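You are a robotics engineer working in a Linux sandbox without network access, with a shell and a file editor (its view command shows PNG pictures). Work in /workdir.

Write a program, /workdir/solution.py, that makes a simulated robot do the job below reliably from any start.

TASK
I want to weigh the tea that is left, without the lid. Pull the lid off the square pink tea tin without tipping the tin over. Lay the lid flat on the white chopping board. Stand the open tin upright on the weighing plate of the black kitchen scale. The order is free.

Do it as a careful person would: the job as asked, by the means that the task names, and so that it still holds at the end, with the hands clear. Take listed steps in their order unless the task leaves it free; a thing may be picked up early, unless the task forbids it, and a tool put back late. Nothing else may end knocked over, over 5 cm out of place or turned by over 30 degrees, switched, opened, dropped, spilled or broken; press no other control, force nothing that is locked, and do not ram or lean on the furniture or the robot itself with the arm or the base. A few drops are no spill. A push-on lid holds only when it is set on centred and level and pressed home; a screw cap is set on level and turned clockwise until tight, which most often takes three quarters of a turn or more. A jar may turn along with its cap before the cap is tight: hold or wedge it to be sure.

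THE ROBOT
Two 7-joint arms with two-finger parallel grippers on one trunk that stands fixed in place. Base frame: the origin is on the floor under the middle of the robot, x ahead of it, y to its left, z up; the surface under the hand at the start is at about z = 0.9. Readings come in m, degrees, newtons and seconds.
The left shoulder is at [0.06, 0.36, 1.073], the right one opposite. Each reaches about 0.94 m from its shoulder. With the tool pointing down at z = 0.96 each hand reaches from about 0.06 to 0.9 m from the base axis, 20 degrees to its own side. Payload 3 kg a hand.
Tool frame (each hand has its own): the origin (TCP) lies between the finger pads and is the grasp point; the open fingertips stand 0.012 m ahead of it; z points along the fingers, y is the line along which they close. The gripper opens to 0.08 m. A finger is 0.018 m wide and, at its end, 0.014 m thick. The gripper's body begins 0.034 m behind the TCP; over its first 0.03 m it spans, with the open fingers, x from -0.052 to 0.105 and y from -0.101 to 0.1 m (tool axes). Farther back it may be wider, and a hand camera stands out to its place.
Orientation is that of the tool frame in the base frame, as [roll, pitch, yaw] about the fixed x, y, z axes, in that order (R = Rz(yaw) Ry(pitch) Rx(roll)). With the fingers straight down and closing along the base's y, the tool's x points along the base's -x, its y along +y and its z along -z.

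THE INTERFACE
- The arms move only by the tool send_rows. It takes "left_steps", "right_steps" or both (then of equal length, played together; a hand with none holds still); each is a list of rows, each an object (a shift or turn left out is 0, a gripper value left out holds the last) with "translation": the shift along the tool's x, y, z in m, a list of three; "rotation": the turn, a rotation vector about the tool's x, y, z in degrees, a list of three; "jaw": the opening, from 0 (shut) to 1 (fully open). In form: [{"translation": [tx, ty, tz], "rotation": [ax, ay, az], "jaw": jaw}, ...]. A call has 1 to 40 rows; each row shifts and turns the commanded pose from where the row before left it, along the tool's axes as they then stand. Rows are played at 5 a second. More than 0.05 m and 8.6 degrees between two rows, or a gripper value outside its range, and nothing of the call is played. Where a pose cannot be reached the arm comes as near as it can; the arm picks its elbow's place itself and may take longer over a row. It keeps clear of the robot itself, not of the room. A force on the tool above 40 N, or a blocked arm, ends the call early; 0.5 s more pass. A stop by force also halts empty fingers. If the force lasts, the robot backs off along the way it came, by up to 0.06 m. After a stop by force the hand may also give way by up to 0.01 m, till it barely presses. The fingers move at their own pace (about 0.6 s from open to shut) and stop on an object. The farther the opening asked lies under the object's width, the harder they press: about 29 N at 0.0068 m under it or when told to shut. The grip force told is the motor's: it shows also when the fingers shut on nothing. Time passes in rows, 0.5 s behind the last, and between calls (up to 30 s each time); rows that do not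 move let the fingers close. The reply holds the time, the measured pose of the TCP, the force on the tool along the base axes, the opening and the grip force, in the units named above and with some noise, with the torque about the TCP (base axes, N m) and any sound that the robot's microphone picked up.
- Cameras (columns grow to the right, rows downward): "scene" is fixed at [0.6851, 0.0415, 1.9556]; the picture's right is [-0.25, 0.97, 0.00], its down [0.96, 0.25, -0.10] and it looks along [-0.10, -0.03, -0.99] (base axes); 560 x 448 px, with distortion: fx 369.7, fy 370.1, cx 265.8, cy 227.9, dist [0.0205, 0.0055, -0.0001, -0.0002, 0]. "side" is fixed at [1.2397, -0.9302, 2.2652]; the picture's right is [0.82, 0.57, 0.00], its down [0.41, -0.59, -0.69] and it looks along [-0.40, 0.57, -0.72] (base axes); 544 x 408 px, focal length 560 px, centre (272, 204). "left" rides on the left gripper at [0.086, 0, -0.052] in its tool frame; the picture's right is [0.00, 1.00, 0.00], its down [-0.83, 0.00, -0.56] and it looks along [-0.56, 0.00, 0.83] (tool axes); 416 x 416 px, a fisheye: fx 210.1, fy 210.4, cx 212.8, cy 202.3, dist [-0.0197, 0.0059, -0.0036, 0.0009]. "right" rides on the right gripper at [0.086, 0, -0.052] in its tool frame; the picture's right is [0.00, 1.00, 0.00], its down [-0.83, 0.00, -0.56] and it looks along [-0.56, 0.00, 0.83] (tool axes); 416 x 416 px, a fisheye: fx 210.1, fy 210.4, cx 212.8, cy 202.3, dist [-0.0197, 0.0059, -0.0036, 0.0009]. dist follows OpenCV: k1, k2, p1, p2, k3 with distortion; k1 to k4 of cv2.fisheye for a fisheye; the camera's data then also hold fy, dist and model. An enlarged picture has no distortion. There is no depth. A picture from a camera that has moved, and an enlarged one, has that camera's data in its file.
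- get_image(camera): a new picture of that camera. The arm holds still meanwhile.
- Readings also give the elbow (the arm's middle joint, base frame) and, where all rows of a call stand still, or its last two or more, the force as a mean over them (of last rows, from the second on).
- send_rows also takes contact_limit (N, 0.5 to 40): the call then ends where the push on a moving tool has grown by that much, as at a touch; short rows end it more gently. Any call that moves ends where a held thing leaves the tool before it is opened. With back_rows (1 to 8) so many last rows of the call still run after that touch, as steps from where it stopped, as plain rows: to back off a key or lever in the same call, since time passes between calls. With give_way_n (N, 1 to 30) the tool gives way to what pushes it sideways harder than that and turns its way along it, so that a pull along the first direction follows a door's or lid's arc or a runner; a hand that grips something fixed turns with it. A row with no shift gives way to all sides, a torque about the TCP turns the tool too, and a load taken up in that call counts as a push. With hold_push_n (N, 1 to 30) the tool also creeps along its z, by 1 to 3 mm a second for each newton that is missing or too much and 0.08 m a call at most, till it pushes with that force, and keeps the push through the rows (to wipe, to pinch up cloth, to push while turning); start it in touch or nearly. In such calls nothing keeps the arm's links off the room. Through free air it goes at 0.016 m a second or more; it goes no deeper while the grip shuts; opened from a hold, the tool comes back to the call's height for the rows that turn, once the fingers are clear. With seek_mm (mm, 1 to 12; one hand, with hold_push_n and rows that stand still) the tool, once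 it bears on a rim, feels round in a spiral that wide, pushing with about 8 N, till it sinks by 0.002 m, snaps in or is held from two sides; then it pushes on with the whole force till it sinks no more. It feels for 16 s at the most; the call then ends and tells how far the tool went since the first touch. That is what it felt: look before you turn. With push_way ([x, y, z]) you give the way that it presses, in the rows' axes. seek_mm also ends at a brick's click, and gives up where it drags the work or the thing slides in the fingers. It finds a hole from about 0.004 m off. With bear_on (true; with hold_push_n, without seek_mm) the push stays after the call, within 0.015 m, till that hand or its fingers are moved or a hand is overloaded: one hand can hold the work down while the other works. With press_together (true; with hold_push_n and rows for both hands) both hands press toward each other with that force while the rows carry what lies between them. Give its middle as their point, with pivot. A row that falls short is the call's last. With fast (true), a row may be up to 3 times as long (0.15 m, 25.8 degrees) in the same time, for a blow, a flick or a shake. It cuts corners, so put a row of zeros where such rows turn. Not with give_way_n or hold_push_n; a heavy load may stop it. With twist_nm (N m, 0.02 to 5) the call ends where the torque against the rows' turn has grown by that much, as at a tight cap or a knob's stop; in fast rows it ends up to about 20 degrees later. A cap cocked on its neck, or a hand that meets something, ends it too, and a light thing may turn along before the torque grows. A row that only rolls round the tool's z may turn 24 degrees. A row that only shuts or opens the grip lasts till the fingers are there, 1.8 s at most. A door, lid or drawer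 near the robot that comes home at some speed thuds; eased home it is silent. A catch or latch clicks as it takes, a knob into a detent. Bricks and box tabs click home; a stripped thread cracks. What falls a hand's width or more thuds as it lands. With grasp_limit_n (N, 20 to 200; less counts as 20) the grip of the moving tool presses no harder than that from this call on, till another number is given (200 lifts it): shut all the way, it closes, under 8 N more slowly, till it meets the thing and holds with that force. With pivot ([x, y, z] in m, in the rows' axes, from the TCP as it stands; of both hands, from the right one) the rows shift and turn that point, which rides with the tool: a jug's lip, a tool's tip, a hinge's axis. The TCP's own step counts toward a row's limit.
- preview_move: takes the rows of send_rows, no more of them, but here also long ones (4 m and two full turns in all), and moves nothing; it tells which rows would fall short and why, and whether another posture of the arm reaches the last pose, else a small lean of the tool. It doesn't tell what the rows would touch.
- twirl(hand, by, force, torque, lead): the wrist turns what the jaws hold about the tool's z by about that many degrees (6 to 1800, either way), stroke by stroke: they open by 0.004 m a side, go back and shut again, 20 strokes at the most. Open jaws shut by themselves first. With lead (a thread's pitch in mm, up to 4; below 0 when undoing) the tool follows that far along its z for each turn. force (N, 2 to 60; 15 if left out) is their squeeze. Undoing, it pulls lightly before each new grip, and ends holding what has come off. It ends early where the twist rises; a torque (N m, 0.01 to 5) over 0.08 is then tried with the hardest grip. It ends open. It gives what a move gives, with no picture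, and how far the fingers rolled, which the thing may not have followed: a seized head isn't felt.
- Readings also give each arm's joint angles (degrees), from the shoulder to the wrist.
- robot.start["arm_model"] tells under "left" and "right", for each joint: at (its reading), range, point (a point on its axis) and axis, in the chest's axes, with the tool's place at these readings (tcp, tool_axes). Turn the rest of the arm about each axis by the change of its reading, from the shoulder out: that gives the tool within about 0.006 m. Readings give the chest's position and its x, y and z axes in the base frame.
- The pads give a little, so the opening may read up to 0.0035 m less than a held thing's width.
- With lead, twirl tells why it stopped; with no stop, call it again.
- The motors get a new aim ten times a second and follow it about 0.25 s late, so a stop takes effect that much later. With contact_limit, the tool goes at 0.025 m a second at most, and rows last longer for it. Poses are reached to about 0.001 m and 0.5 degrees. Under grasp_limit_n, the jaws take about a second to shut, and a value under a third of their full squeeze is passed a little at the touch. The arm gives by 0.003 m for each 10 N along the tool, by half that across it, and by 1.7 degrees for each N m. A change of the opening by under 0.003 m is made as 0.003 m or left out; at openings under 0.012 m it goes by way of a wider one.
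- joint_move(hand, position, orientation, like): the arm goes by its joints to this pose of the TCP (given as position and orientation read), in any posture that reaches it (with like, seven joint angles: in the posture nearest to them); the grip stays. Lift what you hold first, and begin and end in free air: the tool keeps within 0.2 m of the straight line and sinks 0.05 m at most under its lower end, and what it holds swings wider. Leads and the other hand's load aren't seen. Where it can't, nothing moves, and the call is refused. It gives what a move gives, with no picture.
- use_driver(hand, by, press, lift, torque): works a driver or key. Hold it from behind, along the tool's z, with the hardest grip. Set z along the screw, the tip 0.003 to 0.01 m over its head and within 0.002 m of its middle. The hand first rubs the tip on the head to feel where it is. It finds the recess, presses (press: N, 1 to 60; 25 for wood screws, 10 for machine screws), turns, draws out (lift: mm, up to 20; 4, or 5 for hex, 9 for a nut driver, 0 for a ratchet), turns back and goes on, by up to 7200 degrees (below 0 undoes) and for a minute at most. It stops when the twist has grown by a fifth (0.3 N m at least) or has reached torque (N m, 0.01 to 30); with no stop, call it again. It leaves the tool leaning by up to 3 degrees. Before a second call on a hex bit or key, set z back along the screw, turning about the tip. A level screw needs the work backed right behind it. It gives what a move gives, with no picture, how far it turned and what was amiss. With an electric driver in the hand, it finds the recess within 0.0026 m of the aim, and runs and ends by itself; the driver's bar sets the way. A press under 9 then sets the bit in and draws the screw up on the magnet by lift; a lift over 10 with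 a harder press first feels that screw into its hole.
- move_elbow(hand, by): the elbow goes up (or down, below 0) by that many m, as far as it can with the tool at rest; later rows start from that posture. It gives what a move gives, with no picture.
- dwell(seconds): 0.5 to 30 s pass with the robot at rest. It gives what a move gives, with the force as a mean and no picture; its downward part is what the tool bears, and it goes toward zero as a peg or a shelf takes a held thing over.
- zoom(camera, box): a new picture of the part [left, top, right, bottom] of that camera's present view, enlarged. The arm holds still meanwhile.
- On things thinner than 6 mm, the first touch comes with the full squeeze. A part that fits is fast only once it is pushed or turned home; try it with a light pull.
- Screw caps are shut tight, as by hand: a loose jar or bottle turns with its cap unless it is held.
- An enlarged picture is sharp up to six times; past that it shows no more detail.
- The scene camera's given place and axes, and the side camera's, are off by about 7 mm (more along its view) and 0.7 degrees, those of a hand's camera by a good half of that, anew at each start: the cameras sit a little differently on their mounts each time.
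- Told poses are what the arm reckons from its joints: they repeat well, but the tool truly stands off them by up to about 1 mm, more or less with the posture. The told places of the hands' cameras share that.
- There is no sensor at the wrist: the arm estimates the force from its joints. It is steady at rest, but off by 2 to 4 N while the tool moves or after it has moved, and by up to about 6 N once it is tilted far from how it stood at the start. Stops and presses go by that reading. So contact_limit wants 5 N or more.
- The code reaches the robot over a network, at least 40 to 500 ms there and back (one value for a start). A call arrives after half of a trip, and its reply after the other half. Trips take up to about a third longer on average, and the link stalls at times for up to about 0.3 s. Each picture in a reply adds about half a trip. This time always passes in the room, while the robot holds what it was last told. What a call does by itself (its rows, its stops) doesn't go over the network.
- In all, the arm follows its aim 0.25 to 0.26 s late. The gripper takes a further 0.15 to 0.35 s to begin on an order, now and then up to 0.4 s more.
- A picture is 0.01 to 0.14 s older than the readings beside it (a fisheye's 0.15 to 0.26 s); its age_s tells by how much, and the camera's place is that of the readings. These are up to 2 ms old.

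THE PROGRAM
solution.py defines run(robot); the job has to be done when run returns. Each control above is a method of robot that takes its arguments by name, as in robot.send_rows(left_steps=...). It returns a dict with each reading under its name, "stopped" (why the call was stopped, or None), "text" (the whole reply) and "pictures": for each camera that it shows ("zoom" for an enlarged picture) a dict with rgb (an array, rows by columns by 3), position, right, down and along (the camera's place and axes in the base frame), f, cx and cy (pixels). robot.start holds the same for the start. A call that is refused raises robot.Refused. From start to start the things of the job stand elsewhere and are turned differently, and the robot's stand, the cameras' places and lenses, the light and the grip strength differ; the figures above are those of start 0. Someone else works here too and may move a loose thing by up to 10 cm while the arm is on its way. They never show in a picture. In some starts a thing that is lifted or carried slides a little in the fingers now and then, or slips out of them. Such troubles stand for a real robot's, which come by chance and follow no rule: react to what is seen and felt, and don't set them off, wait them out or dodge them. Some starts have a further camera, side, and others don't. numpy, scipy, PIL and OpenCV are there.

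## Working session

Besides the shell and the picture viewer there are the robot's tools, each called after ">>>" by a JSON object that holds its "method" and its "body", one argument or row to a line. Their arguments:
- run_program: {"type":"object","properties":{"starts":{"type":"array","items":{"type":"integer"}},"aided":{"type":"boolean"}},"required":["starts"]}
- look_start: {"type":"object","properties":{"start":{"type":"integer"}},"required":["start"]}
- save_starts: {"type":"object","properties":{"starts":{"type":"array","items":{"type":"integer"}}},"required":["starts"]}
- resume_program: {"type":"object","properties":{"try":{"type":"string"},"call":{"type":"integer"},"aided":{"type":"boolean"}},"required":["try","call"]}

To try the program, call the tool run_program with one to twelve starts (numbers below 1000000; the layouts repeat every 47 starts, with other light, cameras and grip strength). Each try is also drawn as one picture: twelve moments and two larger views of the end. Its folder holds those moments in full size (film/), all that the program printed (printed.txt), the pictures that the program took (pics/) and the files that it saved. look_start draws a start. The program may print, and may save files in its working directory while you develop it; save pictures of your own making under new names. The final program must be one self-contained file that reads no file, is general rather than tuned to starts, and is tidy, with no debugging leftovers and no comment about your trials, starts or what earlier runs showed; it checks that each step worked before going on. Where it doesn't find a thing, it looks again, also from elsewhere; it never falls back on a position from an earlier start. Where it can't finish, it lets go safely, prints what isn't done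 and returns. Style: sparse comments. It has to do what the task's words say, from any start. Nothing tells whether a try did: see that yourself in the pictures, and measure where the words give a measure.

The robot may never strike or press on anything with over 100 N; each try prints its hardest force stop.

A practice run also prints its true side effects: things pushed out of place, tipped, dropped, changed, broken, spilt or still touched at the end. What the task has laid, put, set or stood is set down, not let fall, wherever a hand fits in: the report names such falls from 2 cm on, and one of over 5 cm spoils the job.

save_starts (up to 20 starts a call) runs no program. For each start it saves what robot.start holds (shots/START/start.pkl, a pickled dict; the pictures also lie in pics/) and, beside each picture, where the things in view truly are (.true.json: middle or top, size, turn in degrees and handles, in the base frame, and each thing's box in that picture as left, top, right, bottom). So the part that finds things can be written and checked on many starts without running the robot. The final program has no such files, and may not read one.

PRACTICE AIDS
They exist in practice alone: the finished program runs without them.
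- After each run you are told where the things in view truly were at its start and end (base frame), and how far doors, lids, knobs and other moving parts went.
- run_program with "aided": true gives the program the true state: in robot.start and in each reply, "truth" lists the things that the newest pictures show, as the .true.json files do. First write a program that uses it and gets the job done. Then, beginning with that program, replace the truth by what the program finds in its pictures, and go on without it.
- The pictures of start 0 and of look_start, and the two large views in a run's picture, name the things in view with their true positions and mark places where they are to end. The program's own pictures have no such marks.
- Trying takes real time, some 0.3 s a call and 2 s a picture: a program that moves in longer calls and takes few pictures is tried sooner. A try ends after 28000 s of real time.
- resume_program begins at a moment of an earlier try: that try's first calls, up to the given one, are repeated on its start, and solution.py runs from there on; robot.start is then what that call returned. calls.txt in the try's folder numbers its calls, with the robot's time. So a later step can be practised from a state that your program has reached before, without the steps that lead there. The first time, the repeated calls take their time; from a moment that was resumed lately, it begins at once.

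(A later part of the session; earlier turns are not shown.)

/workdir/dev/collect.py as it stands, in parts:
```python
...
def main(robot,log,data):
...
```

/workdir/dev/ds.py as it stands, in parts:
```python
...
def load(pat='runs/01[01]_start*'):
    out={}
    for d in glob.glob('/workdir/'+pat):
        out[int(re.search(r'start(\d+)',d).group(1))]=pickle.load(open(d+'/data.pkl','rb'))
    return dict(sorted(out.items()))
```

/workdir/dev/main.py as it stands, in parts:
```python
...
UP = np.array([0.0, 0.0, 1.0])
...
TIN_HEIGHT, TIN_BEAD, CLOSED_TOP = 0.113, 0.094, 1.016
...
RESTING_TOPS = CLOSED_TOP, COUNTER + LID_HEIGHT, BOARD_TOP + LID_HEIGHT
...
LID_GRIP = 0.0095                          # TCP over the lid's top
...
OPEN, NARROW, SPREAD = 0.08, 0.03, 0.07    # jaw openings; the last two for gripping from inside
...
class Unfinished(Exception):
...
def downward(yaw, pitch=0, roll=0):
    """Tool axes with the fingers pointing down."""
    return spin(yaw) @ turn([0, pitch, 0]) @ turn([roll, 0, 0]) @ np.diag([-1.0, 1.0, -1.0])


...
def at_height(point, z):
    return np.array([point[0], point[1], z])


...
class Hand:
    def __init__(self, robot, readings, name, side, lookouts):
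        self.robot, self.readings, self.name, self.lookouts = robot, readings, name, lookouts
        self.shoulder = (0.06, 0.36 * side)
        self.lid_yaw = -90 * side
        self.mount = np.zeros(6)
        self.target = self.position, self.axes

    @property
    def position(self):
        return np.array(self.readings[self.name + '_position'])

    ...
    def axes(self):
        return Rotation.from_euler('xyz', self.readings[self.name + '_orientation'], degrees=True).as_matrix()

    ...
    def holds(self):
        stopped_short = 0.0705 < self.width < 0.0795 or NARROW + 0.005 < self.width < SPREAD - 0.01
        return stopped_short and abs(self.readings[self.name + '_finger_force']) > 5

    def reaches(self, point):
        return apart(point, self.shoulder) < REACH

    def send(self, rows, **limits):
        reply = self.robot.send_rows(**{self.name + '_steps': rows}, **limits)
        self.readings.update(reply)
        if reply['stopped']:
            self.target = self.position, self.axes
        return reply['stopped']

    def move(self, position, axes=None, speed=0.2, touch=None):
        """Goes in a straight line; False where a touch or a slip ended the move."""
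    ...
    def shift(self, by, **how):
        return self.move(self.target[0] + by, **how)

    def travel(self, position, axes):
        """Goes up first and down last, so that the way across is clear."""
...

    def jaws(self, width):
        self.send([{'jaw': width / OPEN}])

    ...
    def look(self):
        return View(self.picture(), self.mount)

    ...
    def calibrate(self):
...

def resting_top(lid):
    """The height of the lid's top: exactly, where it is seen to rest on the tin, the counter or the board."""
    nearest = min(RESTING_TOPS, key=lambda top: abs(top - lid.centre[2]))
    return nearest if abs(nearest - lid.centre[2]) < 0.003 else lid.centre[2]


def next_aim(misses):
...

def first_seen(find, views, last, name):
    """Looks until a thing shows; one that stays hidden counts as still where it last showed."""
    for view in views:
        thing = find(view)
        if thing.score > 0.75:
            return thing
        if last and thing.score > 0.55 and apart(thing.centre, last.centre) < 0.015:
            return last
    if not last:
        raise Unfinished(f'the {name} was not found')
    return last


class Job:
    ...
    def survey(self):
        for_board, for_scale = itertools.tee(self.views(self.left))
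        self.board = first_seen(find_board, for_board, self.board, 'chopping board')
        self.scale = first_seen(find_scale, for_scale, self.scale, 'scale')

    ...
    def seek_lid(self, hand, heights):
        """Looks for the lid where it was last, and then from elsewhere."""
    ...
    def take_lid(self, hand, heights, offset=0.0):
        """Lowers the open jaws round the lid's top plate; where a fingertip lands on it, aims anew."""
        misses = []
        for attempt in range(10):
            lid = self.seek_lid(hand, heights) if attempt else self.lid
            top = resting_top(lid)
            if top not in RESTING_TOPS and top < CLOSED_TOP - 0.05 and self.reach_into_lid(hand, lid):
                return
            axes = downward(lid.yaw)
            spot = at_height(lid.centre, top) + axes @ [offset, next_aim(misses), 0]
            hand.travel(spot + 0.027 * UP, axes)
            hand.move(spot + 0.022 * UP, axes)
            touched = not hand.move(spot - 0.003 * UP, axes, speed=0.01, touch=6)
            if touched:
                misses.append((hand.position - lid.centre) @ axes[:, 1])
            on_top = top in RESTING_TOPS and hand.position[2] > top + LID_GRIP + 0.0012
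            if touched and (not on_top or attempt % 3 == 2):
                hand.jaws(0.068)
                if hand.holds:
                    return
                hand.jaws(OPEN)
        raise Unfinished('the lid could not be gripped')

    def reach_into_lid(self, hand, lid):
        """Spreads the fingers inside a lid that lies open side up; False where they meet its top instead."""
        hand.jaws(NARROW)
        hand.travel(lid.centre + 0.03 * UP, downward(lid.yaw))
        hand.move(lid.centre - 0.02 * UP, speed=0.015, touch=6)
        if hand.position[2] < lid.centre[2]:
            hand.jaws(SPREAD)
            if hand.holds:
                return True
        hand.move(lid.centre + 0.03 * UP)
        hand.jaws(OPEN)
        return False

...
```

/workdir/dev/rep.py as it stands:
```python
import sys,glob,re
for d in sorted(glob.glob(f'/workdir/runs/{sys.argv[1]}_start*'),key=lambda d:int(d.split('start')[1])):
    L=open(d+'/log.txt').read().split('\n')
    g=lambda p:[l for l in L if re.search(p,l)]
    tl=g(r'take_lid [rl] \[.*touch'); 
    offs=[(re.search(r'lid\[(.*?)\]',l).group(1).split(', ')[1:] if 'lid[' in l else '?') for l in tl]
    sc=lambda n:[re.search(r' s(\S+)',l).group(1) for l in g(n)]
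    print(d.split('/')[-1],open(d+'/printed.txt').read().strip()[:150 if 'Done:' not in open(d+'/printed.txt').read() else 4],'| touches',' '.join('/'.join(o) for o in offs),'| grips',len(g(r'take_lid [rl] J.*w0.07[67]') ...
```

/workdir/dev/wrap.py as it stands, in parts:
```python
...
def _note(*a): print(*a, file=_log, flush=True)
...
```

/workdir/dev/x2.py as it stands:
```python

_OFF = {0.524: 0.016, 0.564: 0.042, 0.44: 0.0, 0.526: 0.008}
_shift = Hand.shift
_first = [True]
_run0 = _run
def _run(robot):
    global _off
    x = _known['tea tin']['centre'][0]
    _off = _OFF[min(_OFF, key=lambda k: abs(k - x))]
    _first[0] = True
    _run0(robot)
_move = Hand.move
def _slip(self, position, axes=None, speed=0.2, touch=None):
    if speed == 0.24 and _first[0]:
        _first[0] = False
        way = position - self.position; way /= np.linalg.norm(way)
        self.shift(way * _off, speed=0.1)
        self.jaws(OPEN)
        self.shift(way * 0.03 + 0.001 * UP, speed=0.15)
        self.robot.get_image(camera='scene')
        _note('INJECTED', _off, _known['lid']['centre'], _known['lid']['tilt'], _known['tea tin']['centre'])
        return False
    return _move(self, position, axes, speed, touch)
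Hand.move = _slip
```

```bash
cd /workdir; grep -E "measure|take_lid.*touch|take_lid.*J\[" runs/017_start66/log.txt | sed 's/open_tin\///' | cut -c1-125; python3 dev/rep.py 017
```

```text
    measure_lid #8 [0.524, -0.1157, 1.0158] yaw60.2 s0.87 err[-2.0, 0.3, -0.2]
34.5 bring_tin/take_lid r [0.5241, -0.1152, 1.0285] w0.0802 lid[-0.3, -1.9, 21.5]t0 touch 
    measure_lid #9 [0.5234, -0.1159, 1.0153] yaw60.0 s0.84 err[-2.6, 0.1, -0.7]
44.2 bring_tin/take_lid r [0.5249, -0.1168, 1.0257] w0.0802 lid[-1.2, -0.6, 18.7]t0 touch 
45.3 bring_tin/take_lid r J[0.5249, -0.1168, 1.0258] w0.0768 lid[-1.2, -0.6, 18.8]t0  
    measure_lid #10 [0.5639, -0.1895, 1.0161] yaw-0.5 s0.96 err[-2.1, -0.5, 0.1]
63.9 pull_lid/take_lid r [0.5643, -0.2015, 1.0285] w0.0802 lid[-12.5, -1.6, 21.5]t0 touch 
    measure_lid #11 [0.5641, -0.1894, 1.0159] yaw-0.4 s0.91 err[-1.9, -0.4, -0.1]
73.4 pull_lid/take_lid r [0.5635, -0.2005, 1.0283] w0.0802 lid[-11.6, -2.1, 21.3]t0 touch 
    measure_lid #12 [0.5638, -0.1891, 1.016] yaw-0.2 s0.96 err[-2.2, -0.1, 0.0]
82.8 pull_lid/take_lid r [0.5628, -0.2007, 1.0286] w0.0802 lid[-11.6, -3.1, 21.6]t0 touch 
84.0 pull_lid/take_lid r J[0.5623, -0.2004, 1.0287] w0.0676 lid[-11.4, -3.6, 21.7]t0  
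85.1 pull_lid/take_lid r J[0.5623, -0.2004, 1.0284] w0.0798 lid[-11.4, -4.5, 20.4]t1  
    measure_lid #13 [0.5639, -0.1891, 1.0163] yaw-0.2 s0.94 err[-2.1, -0.1, 0.3]
95.0 pull_lid/take_lid r [0.5652, -0.201, 1.0258] w0.0798 lid[-12.1, -0.8, 18.7]t0 touch 
96.2 pull_lid/take_lid r J[0.5653, -0.2009, 1.0259] w0.0768 lid[-12.0, -0.7, 18.9]t0  
    measure_lid #17 [0.5621, -0.189, 1.0175] yaw-0.6 s0.89 err[-1.9, -0.0, 0.5]
143.7 pull_lid/take_lid r [0.5628, -0.2009, 1.0282] w0.0802 lid[-12.0, -0.9, 17.2]t5 touch 
    measure_lid #18 [0.5617, -0.1887, 1.0176] yaw0.9 s0.94 err[-2.3, 0.3, 0.6]
153.2 pull_lid/take_lid r [0.5623, -0.2006, 1.0287] w0.0802 lid[-11.5, -2.6, 18.8]t5 touch 
    measure_lid #19 [0.5619, -0.1886, 1.0174] yaw1.5 s0.97 err[-2.1, 0.4, 0.4]
162.7 pull_lid/take_lid r [0.562, -0.2005, 1.0288] w0.0802 lid[-11.4, -3.1, 18.8]t3 touch 
163.9 pull_lid/take_lid r J[0.5605, -0.2007, 1.029] w0.0688 lid[-11.6, -4.6, 20.0]t1  
165.0 pull_lid/take_lid r J[0.5602, -0.2006, 1.0285] w0.0794 lid[-11.5, -5.0, 19.5]t3  
    measure_lid #20 [0.5623, -0.1884, 1.0175] yaw1.0 s0.96 err[-2.7, 0.6, 0.5]
174.5 pull_lid/take_lid r [0.5619, -0.2002, 1.0288] w0.0798 lid[-11.1, -3.2, 18.8]t4 touch 
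    measure_lid #21 [0.5619, -0.1885, 1.0186] yaw1.5 s0.93 err[-2.1, 0.5, 1.6]
183.9 pull_lid/take_lid r [0.5608, -0.2012, 1.029] w0.0798 lid[-12.0, -4.4, 19.1]t4 touch 
    measure_lid #22 [0.5621, -0.1889, 1.0176] yaw1.3 s0.94 err[-1.9, 0.1, 0.6]
193.4 pull_lid/take_lid r [0.5646, -0.2007, 1.0269] w0.0798 lid[-11.7, -0.7, 18.9]t0 touch 
194.5 pull_lid/take_lid r J[0.5646, -0.2007, 1.0272] w0.0768 lid[-11.7, -0.7, 19.2]t0  
017_start47 Done | touches -0.5/18.3 0.2/18.3 0.2/18.7 | grips 3 lidslips 0 regrips 0 
   board 0.98 0.98 0.98 0.97 scale 0.74 0.68 0.58 0.85 0.78 0.73 0.63 mount 655 1227 minfit 0.79 stops []
017_start51 Not done: laying the lid on the board; the lid was not found. | touches 0.3/18.6 -0.2/18.5 0.9/18.5 | grips 3 lidslips 1 regrips 0 
   board 0.99 0.98 0.99 scale 0.86 0.88 0.84 0.78 mount 784 1158 minfit 0.77 stops []
017_start56 Done | touches -0.0/18.2 -0.4/20.4 -0.7/20.6 -1.5/21.1 -2.4/21.2 0.8/21.1 -2.6/20.8 -3.0/21.0 0.5/18.2 -0.9/18.5 -1.1/18.1 | grips 4 lidslips 1 regrips 0 
   board 0.99 0.99 0.99 0.98 0.98 scale 0.95 0.94 0.76 0.84 mount 913 1112 minfit 0.80 stops []
017_start66 Done | touches -1.9/21.5 -0.6/18.7 -1.6/21.5 -2.1/21.3 -3.1/21.6 -0.8/18.7 -0.9/17.2 -2.6/18.8 -3.1/18.8 -3.2/18.8 -4.4/19.1 -0.7/18.9 | grips 3 lidslips 0 regrips 0 
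   board 0.97 0.97 0.97 0.95 scale 0.89 0.87 0.96 0.78 mount 578 1338 minfit 0.75 stops []
```

```bash
cd /workdir; cat > dev/bias.py <<'E'
import sys,glob,re,numpy as np
for d in sorted(glob.glob(f'/workdir/runs/{sys.argv[1]}_start*')):
    L=open(d+'/log.txt').read().split('\n'); out=[]
    for l in L:
        m=re.search(r'measure_lid #\d+ \[(.*?)\] yaw(\S+) s(\S+) err\[(.*?)\]',l)
        if m and float(m[3])>0.75:
            p=eval(m[1]); e=np.array(eval(m[4])); y=float(m[2])
            if abs(e[2])>2: continue
            y=90+(y-90+45)%90-45; c,s=np.cos(np.radians(y)),np.sin(np.radians(y))
            out.append((round(y/5)*5,'H' if p[2]>1 else 'L',-s*e[0]+c*e[1],c*e[0]+s*e[1]))
    keys=sorted({o[:2] for o in out})
    print(d[14:].replace('_start',':'),' | '.join(f"{k[0]}{k[1]} {np.mean([o[2] for o in out if o[:2]==k]):+.1f},{np.mean([o[3] for o in out if o[:2]==k]):+.1f}" for k in keys))
E
python3 dev/bias.py '01[3-7]'
```

```text
013:11 90H -0.2,+1.1 | 115H -1.0,+1.4
013:2 90H -0.2,-0.7
013:3 75H +0.7,-0.6 | 90H +1.0,-0.9 | 90L +1.1,-0.2 | 95L +1.1,-0.3
013:7 60H +0.5,-1.7 | 90H +0.6,-0.9 | 90L +1.4,-1.7
014:49 90H +0.7,+0.9
015:12 90H +1.3,+2.0 | 115L +0.1,+0.8 | 120H +0.9,+2.2
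015:14 55H +0.9,-0.7 | 60H +0.8,-0.1 | 90H +0.7,-0.4
015:15 85H -0.8,-0.6 | 85L -1.1,-0.9 | 90H +0.4,-0.3
015:17 55H -0.3,+1.3 | 90H -0.8,+1.1 | 90L -0.9,+1.1 | 95L -1.3,+1.0
015:19 60H -1.2,-1.1 | 85L -0.7,-0.8 | 90H -1.2,-0.9
015:4 100H +1.0,+0.7
015:6 80L -0.6,+0.3 | 90H -0.6,+0.1 | 95H -1.2,+0.3
015:9 65H +0.4,-2.4 | 90H +1.3,-2.3
016:47 90H -0.2,-0.5 | 110H +0.4,-1.0
016:49 90H +1.1,+1.1
016:51 90H -0.3,+0.5 | 100H -0.3,-0.3
016:56 65H +0.1,-2.0 | 90H +1.2,-2.3
016:62 85H +0.3,-1.6 | 90H +0.1,-1.0
016:66 60H +2.2,-2.1 | 90H +2.8,-0.8
017:47 90H +0.2,-0.2 | 110H +0.3,-0.2
017:51 90H -0.6,+0.2 | 100H -0.1,-0.2
017:56 65H +0.2,-1.8 | 90H +1.3,-1.7 | 90L +1.5,-1.4
017:66 60H +2.1,-1.0 | 90H +2.1,+0.1
```

```bash
cd /workdir; grep -E "measure|take_lid.*touch|take_lid.*J\[|left the" runs/017_start56/log.txt | sed 's/open_tin\///' | cut -c1-125 | head -32; python3 - <<'E'
import pickle
d=pickle.load(open('/workdir/runs/017_start56/data.pkl','rb'))
print([(i,x['known']['lid']['yaw'],x['known']['lid']['centre'][0]) for i,x in enumerate(d) if 'spot_lid' in x['tag']])
E
```

```text
    measure_lid #8 [0.439, -0.1615, 1.0163] yaw63.4 s1.00 err[-1.0, -1.5, 0.3]
41.1 bring_tin/take_lid r [0.4393, -0.1613, 1.0252] w0.0799 lid[-1.4, -0.0, 18.2]t0 touch 
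42.5 bring_tin/take_lid r J[0.4393, -0.1614, 1.0254] w0.077 lid[-1.5, 0.0, 18.4]t0  
    measure_lid #9 [0.5229, -0.1906, 1.0165] yaw-0.2 s1.00 err[-1.1, -1.6, 0.5]
64.4 pull_lid/take_lid r [0.5235, -0.2031, 1.0274] w0.0799 lid[-14.1, -0.4, 20.4]t0 touch 
    measure_lid #10 [0.5228, -0.1908, 1.0166] yaw-0.3 s1.00 err[-1.2, -1.8, 0.6]
76.0 pull_lid/take_lid r [0.5232, -0.2026, 1.0276] w0.0799 lid[-13.6, -0.7, 20.6]t0 touch 
    measure_lid #11 [0.5231, -0.1908, 1.0164] yaw-0.2 s1.00 err[-0.9, -1.8, 0.4]
87.4 pull_lid/take_lid r [0.5224, -0.2027, 1.0281] w0.0799 lid[-13.7, -1.5, 21.1]t0 touch 
88.8 pull_lid/take_lid r J[0.5224, -0.2027, 1.0281] w0.068 lid[-13.8, -4.6, 21.1]t0  
90.2 pull_lid/take_lid r J[0.522, -0.2024, 1.0279] w0.0797 lid[-13.5, -6.9, 19.9]t1  
    measure_lid #12 [0.5252, -0.1907, 1.0164] yaw-0.1 s1.00 err[-1.8, -1.7, 0.4]
101.5 pull_lid/take_lid r [0.5246, -0.2023, 1.0281] w0.0799 lid[-13.2, -2.4, 21.2]t0 touch 
    measure_lid #13 [0.5253, -0.1906, 1.0166] yaw-0.1 s1.00 err[-1.7, -1.6, 0.6]
113.0 pull_lid/take_lid r [0.5278, -0.2029, 1.0281] w0.0799 lid[-13.9, 0.8, 21.1]t0 touch 
    measure_lid #14 [0.5253, -0.1907, 1.0165] yaw-0.3 s1.00 err[-1.7, -1.7, 0.5]
124.4 pull_lid/take_lid r [0.5242, -0.2024, 1.0278] w0.0799 lid[-13.5, -2.6, 20.8]t0 touch 
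125.8 pull_lid/take_lid r J[0.5234, -0.2033, 1.0281] w0.0679 lid[-14.4, -5.4, 21.1]t0  
127.3 pull_lid/take_lid r J[0.5233, -0.2033, 1.0279] w0.0797 lid[-14.4, -10.5, 18.9]t3  
    measure_lid #15 [0.5283, -0.1906, 1.0163] yaw0.3 s1.00 err[-0.7, -1.6, 0.3]
138.6 pull_lid/take_lid r [0.526, -0.2023, 1.028] w0.0799 lid[-13.3, -3.0, 21.0]t0 touch 
    measure_lid #16 [0.5281, -0.1906, 1.0163] yaw0.3 s1.00 err[-0.9, -1.6, 0.3]
149.9 pull_lid/take_lid r [0.5296, -0.2021, 1.0252] w0.0799 lid[-13.0, 0.5, 18.2]t0 touch 
151.4 pull_lid/take_lid r J[0.5295, -0.2021, 1.0253] w0.077 lid[-13.0, -0.6, 18.3]t0  
    measure_lid #20 [0.5286, -0.1907, 1.0173] yaw0.3 s1.00 err[-1.4, -1.7, 0.3]
191.1 pull_lid/take_lid r [0.5293, -0.2023, 1.0265] w0.0799 lid[-13.3, -0.9, 18.5]t0 touch 
192.5 pull_lid/take_lid r J[0.5293, -0.2023, 1.0265] w0.077 lid[-13.3, 0.2, 18.5]t0  
296.7 lay_lid r [0.5299, -0.1527, 0.9503] w0.068 lid[31.3, -1.1, 41.3]t0 stopped in row 12 (right hand): the held thing left 
    measure_lid #46 [0.5295, -0.1854, 0.9192] yaw-0.1 s1.00 err[-1.5, -1.4, 1.2]
317.0 lay_lid/take_lid r [0.5299, -0.185, 0.9271] w0.0799 lid[-1.0, -1.1, 18.1]t0 touch 
318.4 lay_lid/take_lid r J[0.5298, -0.185, 0.9274] w0.077 lid[-1.0, -0.2, 18.4]t0  
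[(8, 154.0, 0.44), (9, 180.0, 0.524), (10, 180.0, 0.524), (11, 180.0, 0.524), (12, 180.0, 0.527), (13, 180.0, 0.527), (14, 180.0, 0.527), (15, -180.0, 0.529), (16, -180.0, 0.529), (19, -180.0, 0.53), (20, -180.0, 0.53), (46, 180.0, 0.531)]
```

```bash
cd /workdir; cat > dev/x3.py <<'E'

def _run(robot):
    job = Job(robot); R = job.right
    job.left.calibrate(); job.survey(); R.calibrate()
    lid = job.seek_lid(R, [CLOSED_TOP]); axes = downward(lid.yaw)
    def rd():
        r = R.readings; x = axes[:, 0]
        roll = Rotation.from_matrix(axes.T @ R.axes).as_rotvec(degrees=True)[0]
        return f"[z{(R.position[2]-1.016)*1000:.1f} F{r['right_force'][2]:.1f} Fy{np.dot(r['right_force'], axes[:, 1]):.1f} M{np.dot(r['right_moment'], x):+.2f} r{roll:+.2f}]"
    for off in (3, -3, 2, -2, 1, -1, 0):
        spot = at_height(lid.centre, CLOSED_TOP) + axes @ [0, off / 1000, 0]
        R.travel(spot + 0.027 * UP, axes); R.move(spot + 0.022 * UP, axes); a = rd()
        R.move(spot - 0.003 * UP, axes, speed=0.01, touch=6); b = rd(); y = (R.position - lid.centre) @ axes[:, 1]
        R.send([{}, {}, {}]); c = rd()
        R.send([{'translation': [0, 0, 0.002]}, {}, {}, {}]); d = rd(); R.target = R.position, R.axes
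        if off in (3, -3, 0): R.look()
        _note(f'EXP {y*1000:+.1f}', a, b, c, d)
    R.shift(0.05 * UP)
E
cat dev/main.py dev/wrap.py dev/x3.py > solution.py
```

```text
(no output)
```

>>> {"method": "run_program", "body": {
  "starts": [56,66]
}}

```text
start 56: the program ran to its end; ended at 106 s after 64 calls; force stops 0; side effects: none; picture: runs/018_start56/film.png
truly, at the start (base frame, m): tea tin middle [0.44, -0.16, 0.956], turned 154.0 degrees; lid middle [0.44, -0.16, 1.007], turned 154.0 degrees; chopping board top [0.53, 0.07, 0.912], turned -90.0 degrees; kitchen scale pan top [0.808, 0.151, 0.918], turned -86.0 degrees; chopping board middle [0.53, 0.07, 0.906], turned -90.0 degrees; kitchen scale tare button middle [0.708, 0.089, 0.919], slid to -0.0 (shut 0.0, open 0.002); kitchen scale middle [0.79, 0.15, 0.909], turned -86.0 degrees; deep china bowl middle [0.718, -0.262, 0.926], turned -90.0 degrees; ladle middle [0.78, 0.315, 0.93], turned -2.0 degrees; teaspoon middle [0.718, -0.165, 0.907], turned -10.0 degrees; glass sugar bowl middle [0.77, -0.389, 0.926], turned -90.0 degrees
truly, at the end (base frame, m): tea tin middle [0.44, -0.16, 0.956], turned 154.0 degrees; lid middle [0.44, -0.16, 1.007], turned 154.0 degrees; chopping board top [0.53, 0.07, 0.912], turned -90.0 degrees; kitchen scale pan top [0.808, 0.151, 0.918], turned -86.0 degrees; chopping board middle [0.53, 0.07, 0.906], turned -90.0 degrees; deep china bowl middle [0.718, -0.262, 0.926], turned -90.0 degrees; teaspoon middle [0.718, -0.165, 0.907], turned -10.0 degrees; kitchen scale tare button middle [0.708, 0.089, 0.919], slid to -0.0 (shut 0.0, open 0.002); glass sugar bowl middle [0.77, -0.389, 0.926], turned -90.0 degrees; cream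 china bowl middle [0.845, -0.157, 0.919], turned -90.0 degrees; smoked glass bowl middle [0.839, -0.259, 0.926], turned -90.0 degrees; spoon middle [0.682, -0.515, 0.909], turned 85.0 degrees; kitchen scale middle [0.79, 0.15, 0.909], turned -86.0 degrees
truly, parts that move: kitchen scale tare button slides from 0 (shut) to 2 (open) mm: -0 at the start, -0 to -0 on the way, -0 at the end; top counter drawer slides from 0 (shut) to 475 (open) mm: 0 at the start, 0 to 0 on the way, 0 at the end

start 66: the program ran to its end; ended at 89 s after 64 calls; force stops 0; side effects: none; picture: runs/018_start66/film.png
truly, at the start (base frame, m): tea tin middle [0.526, -0.116, 0.956], turned -30.0 degrees; lid middle [0.526, -0.116, 1.007], turned -30.0 degrees; chopping board top [0.59, 0.218, 0.912], turned -98.0 degrees; kitchen scale pan top [0.858, 0.251, 0.918], turned -86.0 degrees; chopping board middle [0.59, 0.218, 0.906], turned -98.0 degrees; deep china bowl middle [0.768, -0.162, 0.926], turned -90.0 degrees; kitchen scale tare button middle [0.758, 0.189, 0.919], slid to -0.0 (shut 0.0, open 0.002); spoon middle [0.732, -0.415, 0.909], turned 85.0 degrees; glass sugar bowl middle [0.82, -0.289, 0.926], turned -90.0 degrees; kitchen scale middle [0.84, 0.25, 0.909], turned -86.0 degrees; teaspoon middle [0.768, -0.065, 0.907], turned -10.0 degrees; saffron box lid middle [0.897, -0.249, 0.93], turned -92.0 degrees; fluted glass bowl middle [0.859, -0.394, 0.928], turned -90.0 degrees; saffron box middle [0.896, -0.248, 0.925], turned -92.0 degrees; smoked glass bowl middle [0.889, -0.159, 0.926], turned -90.0 degrees
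truly, at the end (base frame, m): tea tin middle [0.526, -0.116, 0.956], turned -30.0 degrees; lid middle [0.526, -0.116, 1.007], turned -30.0 degrees; chopping board top [0.59, 0.218, 0.912], turned -98.0 degrees; kitchen scale pan top [0.858, 0.251, 0.918], turned -86.0 degrees; deep china bowl middle [0.768, -0.162, 0.926], turned -90.0 degrees; teaspoon middle [0.768, -0.065, 0.907], turned -10.0 degrees; glass sugar bowl middle [0.82, -0.289, 0.926], turned -90.0 degrees; chopping board middle [0.59, 0.218, 0.906], turned -98.0 degrees; spoon middle [0.732, -0.415, 0.909], turned 85.0 degrees; smoked glass bowl middle [0.889, -0.159, 0.926], turned -90.0 degrees; cream china bowl middle [0.895, -0.057, 0.919], turned -90.0 degrees; kitchen scale tare button middle [0.758, 0.189, 0.919], slid to -0.0 (shut 0.0, open 0.002); saffron box lid middle [0.897, -0.249, 0.93], turned -92.0 degrees; saffron box middle [0.896, -0.248, 0.925], turned -92.0 degrees; grape middle [0.928, -0.212, 0.927], turned -90.0 degrees
truly, parts that move: kitchen scale tare button slides from 0 (shut) to 2 (open) mm: -0 at the start, -0 to -0 on the way, -0 at the end
```

```bash
cd /workdir; grep -h EXP runs/018*/log.txt
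```

```text
EXP +2.4 [z22.6 F1.6 Fy-0.0 M-0.07 r-0.10] [z11.8 F1.5 Fy0.3 M-0.02 r+0.30] [z11.8 F1.7 Fy0.3 M-0.02 r+0.30] [z11.4 F4.6 Fy-1.2 M+0.12 r+0.60]
EXP -3.5 [z21.7 F1.7 Fy-0.4 M-0.09 r-0.30] [z11.9 F2.7 Fy-0.9 M-0.01 r-0.40] [z11.9 F2.7 Fy-1.0 M-0.02 r-0.40] [z11.6 F6.1 Fy-0.7 M-0.15 r-0.60]
EXP +1.9 [z21.4 F1.8 Fy-0.8 M-0.12 r+0.20] [z11.9 F2.6 Fy0.5 M+0.17 r+0.30] [z12.0 F2.4 Fy0.3 M+0.15 r+0.30] [z11.7 F5.6 Fy1.0 M+0.25 r+0.40]
EXP -2.1 [z21.7 F2.6 Fy0.7 M+0.10 r-0.10] [z12.0 F3.3 Fy0.6 M+0.02 r-0.20] [z12.0 F3.3 Fy0.9 M+0.06 r-0.10] [z11.7 F6.3 Fy1.2 M-0.09 r-0.30]
EXP +0.8 [z21.3 F1.4 Fy-0.5 M+0.15 r-0.10] [z11.7 F1.3 Fy-0.5 M+0.06 r-0.00] [z11.9 F0.8 Fy-0.7 M+0.05 r+0.00] [z9.9 F1.3 Fy-0.6 M-0.03 r-0.10]
EXP -1.1 [z22.0 F1.3 Fy-0.0 M+0.05 r-0.10] [z9.2 F2.3 Fy-0.7 M-0.00 r-0.10] [z9.3 F2.2 Fy-0.6 M-0.02 r-0.10] [z9.0 F5.7 Fy-0.2 M-0.14 r-0.30]
EXP -0.2 [z21.1 F2.6 Fy0.3 M-0.01 r+0.00] [z9.2 F1.5 Fy-0.2 M-0.17 r+0.00] [z9.2 F1.7 Fy0.2 M-0.15 r+0.00] [z9.1 F5.4 Fy0.8 M-0.19 r+0.00]
EXP +2.8 [z22.2 F-2.1 Fy1.1 M+0.20 r-0.00] [z12.7 F-0.2 Fy1.4 M+0.19 r+0.10] [z12.7 F-0.1 Fy1.5 M+0.20 r+0.10] [z12.3 F2.7 Fy1.8 M+0.37 r+0.40]
EXP -3.1 [z21.8 F-2.2 Fy0.8 M+0.06 r+0.10] [z12.5 F-1.1 Fy0.8 M+0.24 r-0.10] [z12.6 F-1.4 Fy0.8 M+0.25 r+0.00] [z12.3 F1.5 Fy0.9 M+0.11 r-0.20]
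EXP +1.6 [z21.9 F-1.6 Fy2.4 M+0.32 r+0.00] [z12.6 F-0.8 Fy2.1 M+0.25 r+0.10] [z12.6 F-0.8 Fy1.8 M+0.24 r+0.10] [z12.3 F2.1 Fy2.1 M+0.33 r+0.40]
EXP -2.1 [z21.6 F-1.0 Fy0.8 M+0.28 r-0.00] [z9.8 F-0.3 Fy2.0 M+0.48 r-0.00] [z9.8 F-0.6 Fy2.2 M+0.48 r-0.00] [z9.8 F3.1 Fy2.8 M+0.45 r+0.00]
EXP +0.9 [z22.0 F-0.6 Fy2.1 M+0.38 r+0.00] [z12.5 F0.3 Fy1.6 M+0.09 r+0.40] [z12.8 F0.2 Fy1.5 M+0.08 r-0.10] [z12.5 F3.4 Fy1.7 M+0.20 r+0.20]
EXP -1.0 [z21.9 F-1.4 Fy1.1 M+0.15 r-0.20] [z10.0 F0.3 Fy1.8 M+0.39 r-0.20] [z10.0 F0.2 Fy1.8 M+0.39 r-0.20] [z9.9 F3.5 Fy2.2 M+0.42 r-0.10]
EXP -0.6 [z21.8 F-2.4 Fy1.6 M+0.25 r+0.20] [z12.0 F-1.1 Fy2.2 M+0.34 r+0.30] [z12.2 F-0.9 Fy2.2 M+0.35 r+0.20] [z10.3 F-0.7 Fy1.2 M+0.20 r+0.20]
```

```bash
cd /workdir; python3 - <<'E'
s=open('dev/main.py').read()
def rep(a,b):
    global s
    assert s.count(a)==1,(s.count(a),a)
    s=s.replace(a,b)
def between(a,b,new):
    global s
    i=s.index(a); j=s.index(b,i) if b else len(s)
    s=s[:i]+new+s[j:]
between('        stopped_short =','    def reaches(','''        if 0.0705 < self.width < 0.0795:
            return self.readings[self.name + '_finger_force'] > 5
        return NARROW + 0.01 < self.width < SPREAD - 0.01

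''')
rep('''        self.mount = np.zeros(6)
''','''        self.mount = np.zeros(6)
        self.aim = 0.0
''')
rep('''    def jaws(self, width):''','''    def feel_side(self):
        """Presses down a little more: 1 or -1 where only the -y or the +y finger bears, else 0."""
        before = np.array(self.readings[self.name + '_moment'])
        self.shift(-0.0025 * UP)
        twist = (self.readings[self.name + '_moment'] - before) @ self.axes[:, 0]
        return np.sign(twist) if abs(twist) > 0.07 else 0

    def jaws(self, width):''')
between('def resting_top(lid):','def first_seen(','''def resting_top(lid):
    """The exact height of the lid's top where it is seen to lie flat on the tin, counter or board; else None."""
    return next((top for top in RESTING_TOPS if abs(top - lid.centre[2]) < 0.003), None)


''')
between('        misses = []\n','    def reach_into_lid','''        for attempt in range(10):
            lid = self.seek_lid(hand, heights) if attempt else self.lid
            flat = resting_top(lid)
            if not flat and lid.centre[2] < CLOSED_TOP - 0.05 and self.reach_into_lid(hand, lid):
                return
            axes = downward(lid.yaw)
            spot = at_height(lid.centre, flat or lid.centre[2]) + axes @ [offset, hand.aim, 0]
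            hand.travel(spot + 0.027 * UP, axes)
            hand.move(spot + 0.022 * UP, axes)
            if hand.move(spot - 0.003 * UP, axes, speed=0.01, touch=6):
                continue
            landed = (hand.position - lid.centre) @ axes[:, 1]
            too_high = spot[2] + LID_GRIP + (0.0012 if flat else 0.006)
            side = hand.feel_side() if hand.position[2] > too_high else 0
            if not side or hand.position[2] < too_high:
                hand.jaws(0.068)
                if hand.holds:
                    return
                hand.jaws(OPEN)
            hand.aim = np.clip(landed - 0.0014 * (side or (-1) ** attempt), -0.005, 0.005)
        raise Unfinished('the lid could not be gripped')

''')
open('dev/main.py','w').write(s)
x=open('dev/x2.py').read()
x=x.replace("_OFF = {0.524: 0.016, 0.564: 0.042, 0.44: 0.0, 0.526: 0.008}","_OFF = {0.522: 0.055, 0.564: 0.042, 0.44: 0.063, 0.526: 0.008}")
open('dev/x2.py','w').write(x)
E
cat dev/main.py dev/wrap.py dev/x2.py > solution.py; python3 -c "import ast;ast.parse(open('solution.py').read())"
```

```text
(no output)
```

>>> {"method": "run_program", "body": {
  "starts": [51,53,56,66],
  "aided": true
}}

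```text
start 51: the program ran to its end; ended at 220 s after 134 calls; force stops 0; side effects: none; picture: runs/019_start51/film.png
truly, at the start (base frame, m): tea tin middle [0.564, -0.144, 0.956], turned -169.0 degrees; lid middle [0.564, -0.144, 1.007], turned -169.0 degrees; chopping board top [0.58, 0.07, 0.912], turned -90.0 degrees; kitchen scale pan top [0.858, 0.151, 0.918], turned -86.0 degrees; chopping board middle [0.58, 0.07, 0.906], turned -90.0 degrees; kitchen scale tare button middle [0.758, 0.089, 0.919], slid to -0.0 (shut 0.0, open 0.002); deep china bowl middle [0.768, -0.262, 0.926], turned -90.0 degrees; kitchen scale middle [0.84, 0.15, 0.909], turned -86.0 degrees; teaspoon middle [0.768, -0.165, 0.907], turned -10.0 degrees; spoon middle [0.732, -0.515, 0.909], turned 85.0 degrees; glass sugar bowl middle [0.82, -0.389, 0.926], turned -90.0 degrees
truly, at the end (base frame, m): 
truly, parts that move: kitchen scale tare button slides from 0 (shut) to 2 (open) mm: -0 at the start, -0 to -0 on the way, -0 at the end
Done: the open tin stands on the scale and the lid lies on the board.

start 53: the program ran to its end; ended at 246 s after 152 calls; force stops 0; side effects: none; picture: runs/019_start53/film.png
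truly, at the start (base frame, m): tea tin middle [0.522, -0.172, 0.956], turned 94.0 degrees; lid middle [0.522, -0.172, 1.007], turned 94.0 degrees; chopping board top [0.568, 0.334, 0.912], turned -102.0 degrees; kitchen scale pan top [0.858, 0.201, 0.918], turned -86.0 degrees; chopping board middle [0.568, 0.334, 0.906], turned -102.0 degrees; kitchen scale tare button middle [0.758, 0.139, 0.919], slid to -0.0 (shut 0.0, open 0.002); kitchen scale middle [0.84, 0.2, 0.909], turned -86.0 degrees; ladle middle [0.83, 0.365, 0.93], turned -2.0 degrees; deep china bowl middle [0.768, -0.212, 0.926], turned -90.0 degrees; teaspoon middle [0.768, -0.115, 0.907], turned -10.0 degrees; glass sugar bowl middle [0.82, -0.339, 0.926], turned -90.0 degrees
truly, at the end (base frame, m): tea tin middle [0.853, 0.195, 0.974], turned 140.0 degrees; lid middle [0.569, 0.33, 0.921], turned -102.0 degrees; chopping board top [0.568, 0.334, 0.912], turned -102.0 degrees; kitchen scale pan top [0.858, 0.201, 0.918], turned -86.0 degrees; chopping board middle [0.568, 0.334, 0.906], turned -102.0 degrees; spoon middle [0.732, -0.465, 0.909], turned 85.0 degrees
truly, parts that move: kitchen scale tare button slides from 0 (shut) to 2 (open) mm: -0 at the start, -0 to -0 on the way, -0 at the end; top counter drawer slides from 0 (shut) to 475 (open) mm: 0 at the start, 0 to 0 on the way, 0 at the end
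Done: the open tin stands on the scale and the lid lies on the board.

start 56: the program ran to its end; ended at 235 s after 126 calls; force stops 0; side effects: none; picture: runs/019_start56/film.png
truly, at the start (base frame, m): tea tin middle [0.44, -0.16, 0.956], turned 154.0 degrees; lid middle [0.44, -0.16, 1.007], turned 154.0 degrees; chopping board top [0.53, 0.07, 0.912], turned -90.0 degrees; kitchen scale pan top [0.808, 0.151, 0.918], turned -86.0 degrees; chopping board middle [0.53, 0.07, 0.906], turned -90.0 degrees; kitchen scale tare button middle [0.708, 0.089, 0.919], slid to -0.0 (shut 0.0, open 0.002); kitchen scale middle [0.79, 0.15, 0.909], turned -86.0 degrees; deep china bowl middle [0.718, -0.262, 0.926], turned -90.0 degrees; ladle middle [0.78, 0.315, 0.93], turned -2.0 degrees; teaspoon middle [0.718, -0.165, 0.907], turned -10.0 degrees; glass sugar bowl middle [0.77, -0.389, 0.926], turned -90.0 degrees
truly, at the end (base frame, m): tea tin middle [0.81, 0.147, 0.974], turned -129.0 degrees; lid middle [0.53, 0.071, 0.921], turned 90.0 degrees; chopping board top [0.53, 0.07, 0.912], turned -90.0 degrees; kitchen scale pan top [0.808, 0.151, 0.918], turned -86.0 degrees; spoon middle [0.682, -0.515, 0.909], turned 85.0 degrees; glass sugar bowl middle [0.77, -0.389, 0.926], turned -90.0 degrees; deep china bowl middle [0.718, -0.262, 0.926], turned -90.0 degrees
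truly, parts that move: kitchen scale tare button slides from 0 (shut) to 2 (open) mm: -0 at the start, -0 to -0 on the way, -0 at the end; top counter drawer slides from 0 (shut) to 475 (open) mm: 0 at the start, 0 to 0 on the way, 0 at the end
Done: the open tin stands on the scale and the lid lies on the board.

start 66: the program ran to its end; ended at 333 s after 227 calls; force stops 0; side effects: none; picture: runs/019_start66/film.png
truly, at the start (base frame, m): tea tin middle [0.526, -0.116, 0.956], turned -30.0 degrees; lid middle [0.526, -0.116, 1.007], turned -30.0 degrees; chopping board top [0.59, 0.218, 0.912], turned -98.0 degrees; kitchen scale pan top [0.858, 0.251, 0.918], turned -86.0 degrees; chopping board middle [0.59, 0.218, 0.906], turned -98.0 degrees; deep china bowl middle [0.768, -0.162, 0.926], turned -90.0 degrees; kitchen scale tare button middle [0.758, 0.189, 0.919], slid to -0.0 (shut 0.0, open 0.002); spoon middle [0.732, -0.415, 0.909], turned 85.0 degrees; glass sugar bowl middle [0.82, -0.289, 0.926], turned -90.0 degrees; kitchen scale middle [0.84, 0.25, 0.909], turned -86.0 degrees; teaspoon middle [0.768, -0.065, 0.907], turned -10.0 degrees; saffron box lid middle [0.897, -0.249, 0.93], turned -92.0 degrees; fluted glass bowl middle [0.859, -0.394, 0.928], turned -90.0 degrees; saffron box middle [0.896, -0.248, 0.925], turned -92.0 degrees; smoked glass bowl middle [0.889, -0.159, 0.926], turned -90.0 degrees
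truly, at the end (base frame, m): tea tin middle [0.854, 0.244, 0.974], turned 52.0 degrees; lid middle [0.583, 0.175, 0.921], turned -7.0 degrees; chopping board top [0.59, 0.218, 0.912], turned -98.0 degrees; kitchen scale pan top [0.858, 0.251, 0.918], turned -86.0 degrees; chopping board middle [0.59, 0.218, 0.906], turned -98.0 degrees; spoon middle [0.732, -0.415, 0.909], turned 85.0 degrees
truly, parts that move: kitchen scale tare button slides from 0 (shut) to 2 (open) mm: -0 at the start, -0 to -0 on the way, -0 at the end; second counter drawer slides from 0 (shut) to 475 (open) mm: 0 at the start, 0 to 0 on the way, 0 at the end
Done: the open tin stands on the scale and the lid lies on the board.
```

```bash
cd /workdir; python3 dev/rep.py 019; grep -h INJ runs/019*/log.txt; grep -h "lay_lid/release_lid" runs/019_start5[13]/log.txt | cut -c1-130
```

```text
019_start51 Done | touches 0.7/18.5 0.1/18.7 | grips 2 lidslips 0 regrips 0 
   board 0.99 0.99 0.98 0.98 scale 0.92 0.91 0.84 0.80 mount 922 1175 minfit 0.76 stops []
019_start53 Done | touches -0.3/18.3 -0.9/18.3 | grips 2 lidslips 0 regrips 0 
   board 0.98 0.98 0.98 0.89 0.98 scale 0.88 0.87 0.88 0.77 mount 654 1206 minfit 0.82 stops []
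019_start56 Done | touches -0.1/18.4 -1.2/17.8 | grips 2 lidslips 0 regrips 0 
   board 0.99 0.99 0.99 0.99 scale 0.94 0.94 0.77 0.86 mount 915 1128 minfit 0.79 stops []
019_start66 Done | touches -1.3/21.1 -2.6/21.6 -0.8/18.9 -1.0/18.5 -0.9/16.3 0.8/16.4 -0.9/18.9 0.2/18.5 -1.0/18.7 | grips 6 lidslips 3 regrips 1 
   board 0.97 0.97 0.97 0.95 0.95 scale 0.92 0.92 0.96 0.79 mount 237 1349 minfit 0.21 stops []
INJECTED 0.042 [0.604, -0.311, 0.909] 180 [0.57, -0.19, 0.956]
INJECTED 0.055 [0.539, -0.363, 0.909] 180 [0.569, -0.188, 0.956]
INJECTED 0.063 [0.489, -0.342, 0.909] 180 [0.524, -0.188, 0.957]
INJECTED 0.008 [0.566, -0.201, 1.015] 18 [0.565, -0.19, 0.957]
207.4 lay_lid/release_lid r [0.5803, 0.0686, 0.9277] w0.0493 lid[-0.4, -0.7, 6.7]t180 touch 
208.8 lay_lid/release_lid r J[0.5802, 0.0689, 0.9275] w0.0302 lid[-0.1, -0.8, 6.5]t180  
210.5 lay_lid/release_lid r [0.5806, 0.0689, 0.9473] w0.0302 lid[-0.0, -0.3, 26.3]t180  
185.2 lay_lid/release_lid r [0.566, 0.1027, 0.9438] w0.0481 lid[-1.3, 0.3, 5.8]t180  
189.2 lay_lid/release_lid r [0.5663, 0.1033, 0.9151] w0.0481 lid[-1.8, -0.3, 6.1]t180 touch 
190.4 lay_lid/release_lid r J[0.5663, 0.1033, 0.9151] w0.0299 lid[-1.8, -0.3, 6.1]t180  
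191.9 lay_lid/release_lid r [0.5663, 0.1032, 0.9356] w0.0299 lid[-1.9, -0.3, 26.6]t180  
233.9 lay_lid/release_lid l [0.5695, 0.3296, 0.9276] w0.0481 lid[0.5, 0.4, 6.6]t180 touch 
235.5 lay_lid/release_lid l J[0.5694, 0.3296, 0.9276] w0.0299 lid[0.3, -0.5, 6.6]t180  
237.0 lay_lid/release_lid l [0.5691, 0.3295, 0.9479] w0.0299 lid[0.4, -0.2, 26.9]t180  
```

```bash
cd /workdir; sed -n '1,60p' runs/019_start66/log.txt | grep -E "mount|take_lid r|measure" | sed 's/open_tin\///' | cut -c1-120 | head -16; grep -B6 -A16 "s0.21" runs/019_start66/log.txt | cut -c1-130; grep "left the" runs/019_start66/log.txt | cut -c1-120
```

```text
    find_mount #2 [2.03, 2.02, 2.07, 0.02, -0.19, 0.02] 237
    find_mount #6 [-0.17, 3.53, 9.8, 0.15, 0.07, -0.25] 1349
    measure_lid #8 [0.5234, -0.1163, 1.0166] yaw59.7 s0.91 err[-2.6, -0.3, 0.6]
29.1 bring_tin/take_lid r [0.5226, -0.1163, 1.1004] w0.0802  
30.4 bring_tin/take_lid r [0.5235, -0.1166, 1.0427] w0.0802 lid[-1.9, -1.9, 35.7]t0  
31.6 bring_tin/take_lid r [0.5235, -0.1165, 1.0383] w0.0802 lid[-1.8, -2.0, 31.3]t0  
33.8 bring_tin/take_lid r [0.5239, -0.117, 1.0281] w0.0802 lid[-2.0, -1.3, 21.1]t0 touch 
35.0 bring_tin/take_lid r [0.5235, -0.1163, 1.0259] w0.0802 lid[-1.0, -1.1, 18.9]t0  
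36.0 bring_tin/take_lid r J[0.5236, -0.1164, 1.0259] w0.0768 lid[-1.9, -0.5, 18.9]t0  
37.3 bring_tin r [0.5234, -0.1164, 1.0417] w0.068 lid[-2.1, -0.6, 34.7]t0 stopped in row 5 (right hand): the held thing 
    measure_lid #9 [0.5221, -0.1153, 1.0166] yaw59.9 s0.97 err[-2.9, -0.3, 0.6]
44.7 bring_tin/take_lid r [0.5226, -0.1157, 1.1001] w0.0802  
46.0 bring_tin/take_lid r [0.5219, -0.1149, 1.0433] w0.0802 lid[-1.4, -2.7, 36.3]t0  
47.2 bring_tin/take_lid r [0.522, -0.1149, 1.038] w0.0802 lid[-1.4, -2.6, 31.0]t0  
49.4 bring_tin/take_lid r [0.5217, -0.1153, 1.0286] w0.0802 lid[-1.8, -2.6, 21.6]t0 touch 
50.5 bring_tin/take_lid r [0.5222, -0.1156, 1.0285] w0.0798 lid[-0.9, -2.5, 21.5]t0  
201.9 stand_tin/carry_tin l [0.6399, 0.1709, 1.0153] w0.0733 tea tin[-47.3, 0.2, 12.1]t0 touch 
202.9 stand_tin/let_go_of_tin l J[0.6399, 0.1709, 1.0152] w0.0802 tea tin[-47.2, 0.1, 12.1]t0  
205.4 stand_tin/let_go_of_tin l [0.5959, 0.2322, 1.0149] w0.0802  
207.5 stand_tin/see_tin l [0.5667, 0.2726, 1.0952] w0.0802  
    fit_tin #33 [0.647, 0.16, 0.91] lean0 s0.73 err[0.6, -1.4, -2.0]
211.5 stand_tin/retake_tin/face_tin l [0.5957, 0.2332, 0.9803] w0.0802 tea tin[-12.3, 2.3, 7.2]t0  
    fit_tin #34 [0.646, 0.163, 0.913] lean2 s0.21 err[49.2, -63.7, 0.8]
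213.9 stand_tin/retake_tin/see_tin l [0.5674, 0.2742, 1.06] w0.0802  
    fit_tin #36 [0.595, 0.231, 0.912] lean3 s0.61 err[-2.2, 1.8, 0.1]
218.0 stand_tin/retake_tin/face_tin l [0.5491, 0.3041, 0.9828] w0.0802  
    fit_tin #37 [0.597, 0.226, 0.911] lean2 s0.76 err[-0.1, -1.5, -0.6]
222.3 stand_tin/retake_tin/grip_tin l [0.5906, 0.2354, 0.9829] w0.0802 tea tin[-14.9, -1.1, 11.9]t0  
224.0 stand_tin/retake_tin/grip_tin l J[0.5907, 0.2355, 0.9829] w0.0741 tea tin[-14.9, 0.3, 12.3]t0  
    fit_tin #38 [0.596, 0.226, 0.912] lean1 s0.80 err[-0.9, 0.3, 0.1]
    fit_tin #38 [0.596, 0.227, 0.912] lean1 s0.80 err[-0.9, 0.6, 0.4]
226.3 stand_tin/carry_tin l [0.5914, 0.2351, 0.9928] w0.0741 tea tin[-14.7, -0.1, 12.1]t0  
    fit_tin #39 [0.598, 0.225, 0.922] lean1 s0.80 err[-0.9, -0.5, -0.1]
    fit_tin #39 [0.596, 0.226, 0.922] lean1 s0.79 err[-1.9, 0.2, 0.3]
229.2 stand_tin/carry_tin l [0.6309, 0.2397, 0.9928] w0.0741 tea tin[-13.8, 0.1, 12.0]t1  
    fit_tin #40 [0.636, 0.231, 0.922] lean1 s0.81 err[-1.4, 0.4, -0.5]
    fit_tin #40 [0.636, 0.23, 0.922] lean1 s0.79 err[-1.2, -0.4, -1.0]
231.4 stand_tin/carry_tin l [0.6307, 0.2397, 0.9989] w0.0741 tea tin[-13.9, -0.1, 12.1]t1  
    fit_tin #41 [0.637, 0.23, 0.928] lean0 s0.80 err[-0.7, 0.2, -1.1]
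37.3 open_tin/bring_tin r [0.5234, -0.1164, 1.0417] w0.068 lid[-2.1, -0.6, 34.7]t0 stopped in row 5 (right hand): the he
158.4 open_tin/pull_lid/lift_lid_aside r [0.5663, -0.3216, 1.0522] w0.0676 stopped in row 5 (right hand): the held thing
296.2 lay_lid r [0.5775, 0.0696, 0.9495] w0.0676 stopped in row 25 (right hand): the held thing left the tool; the comma
```

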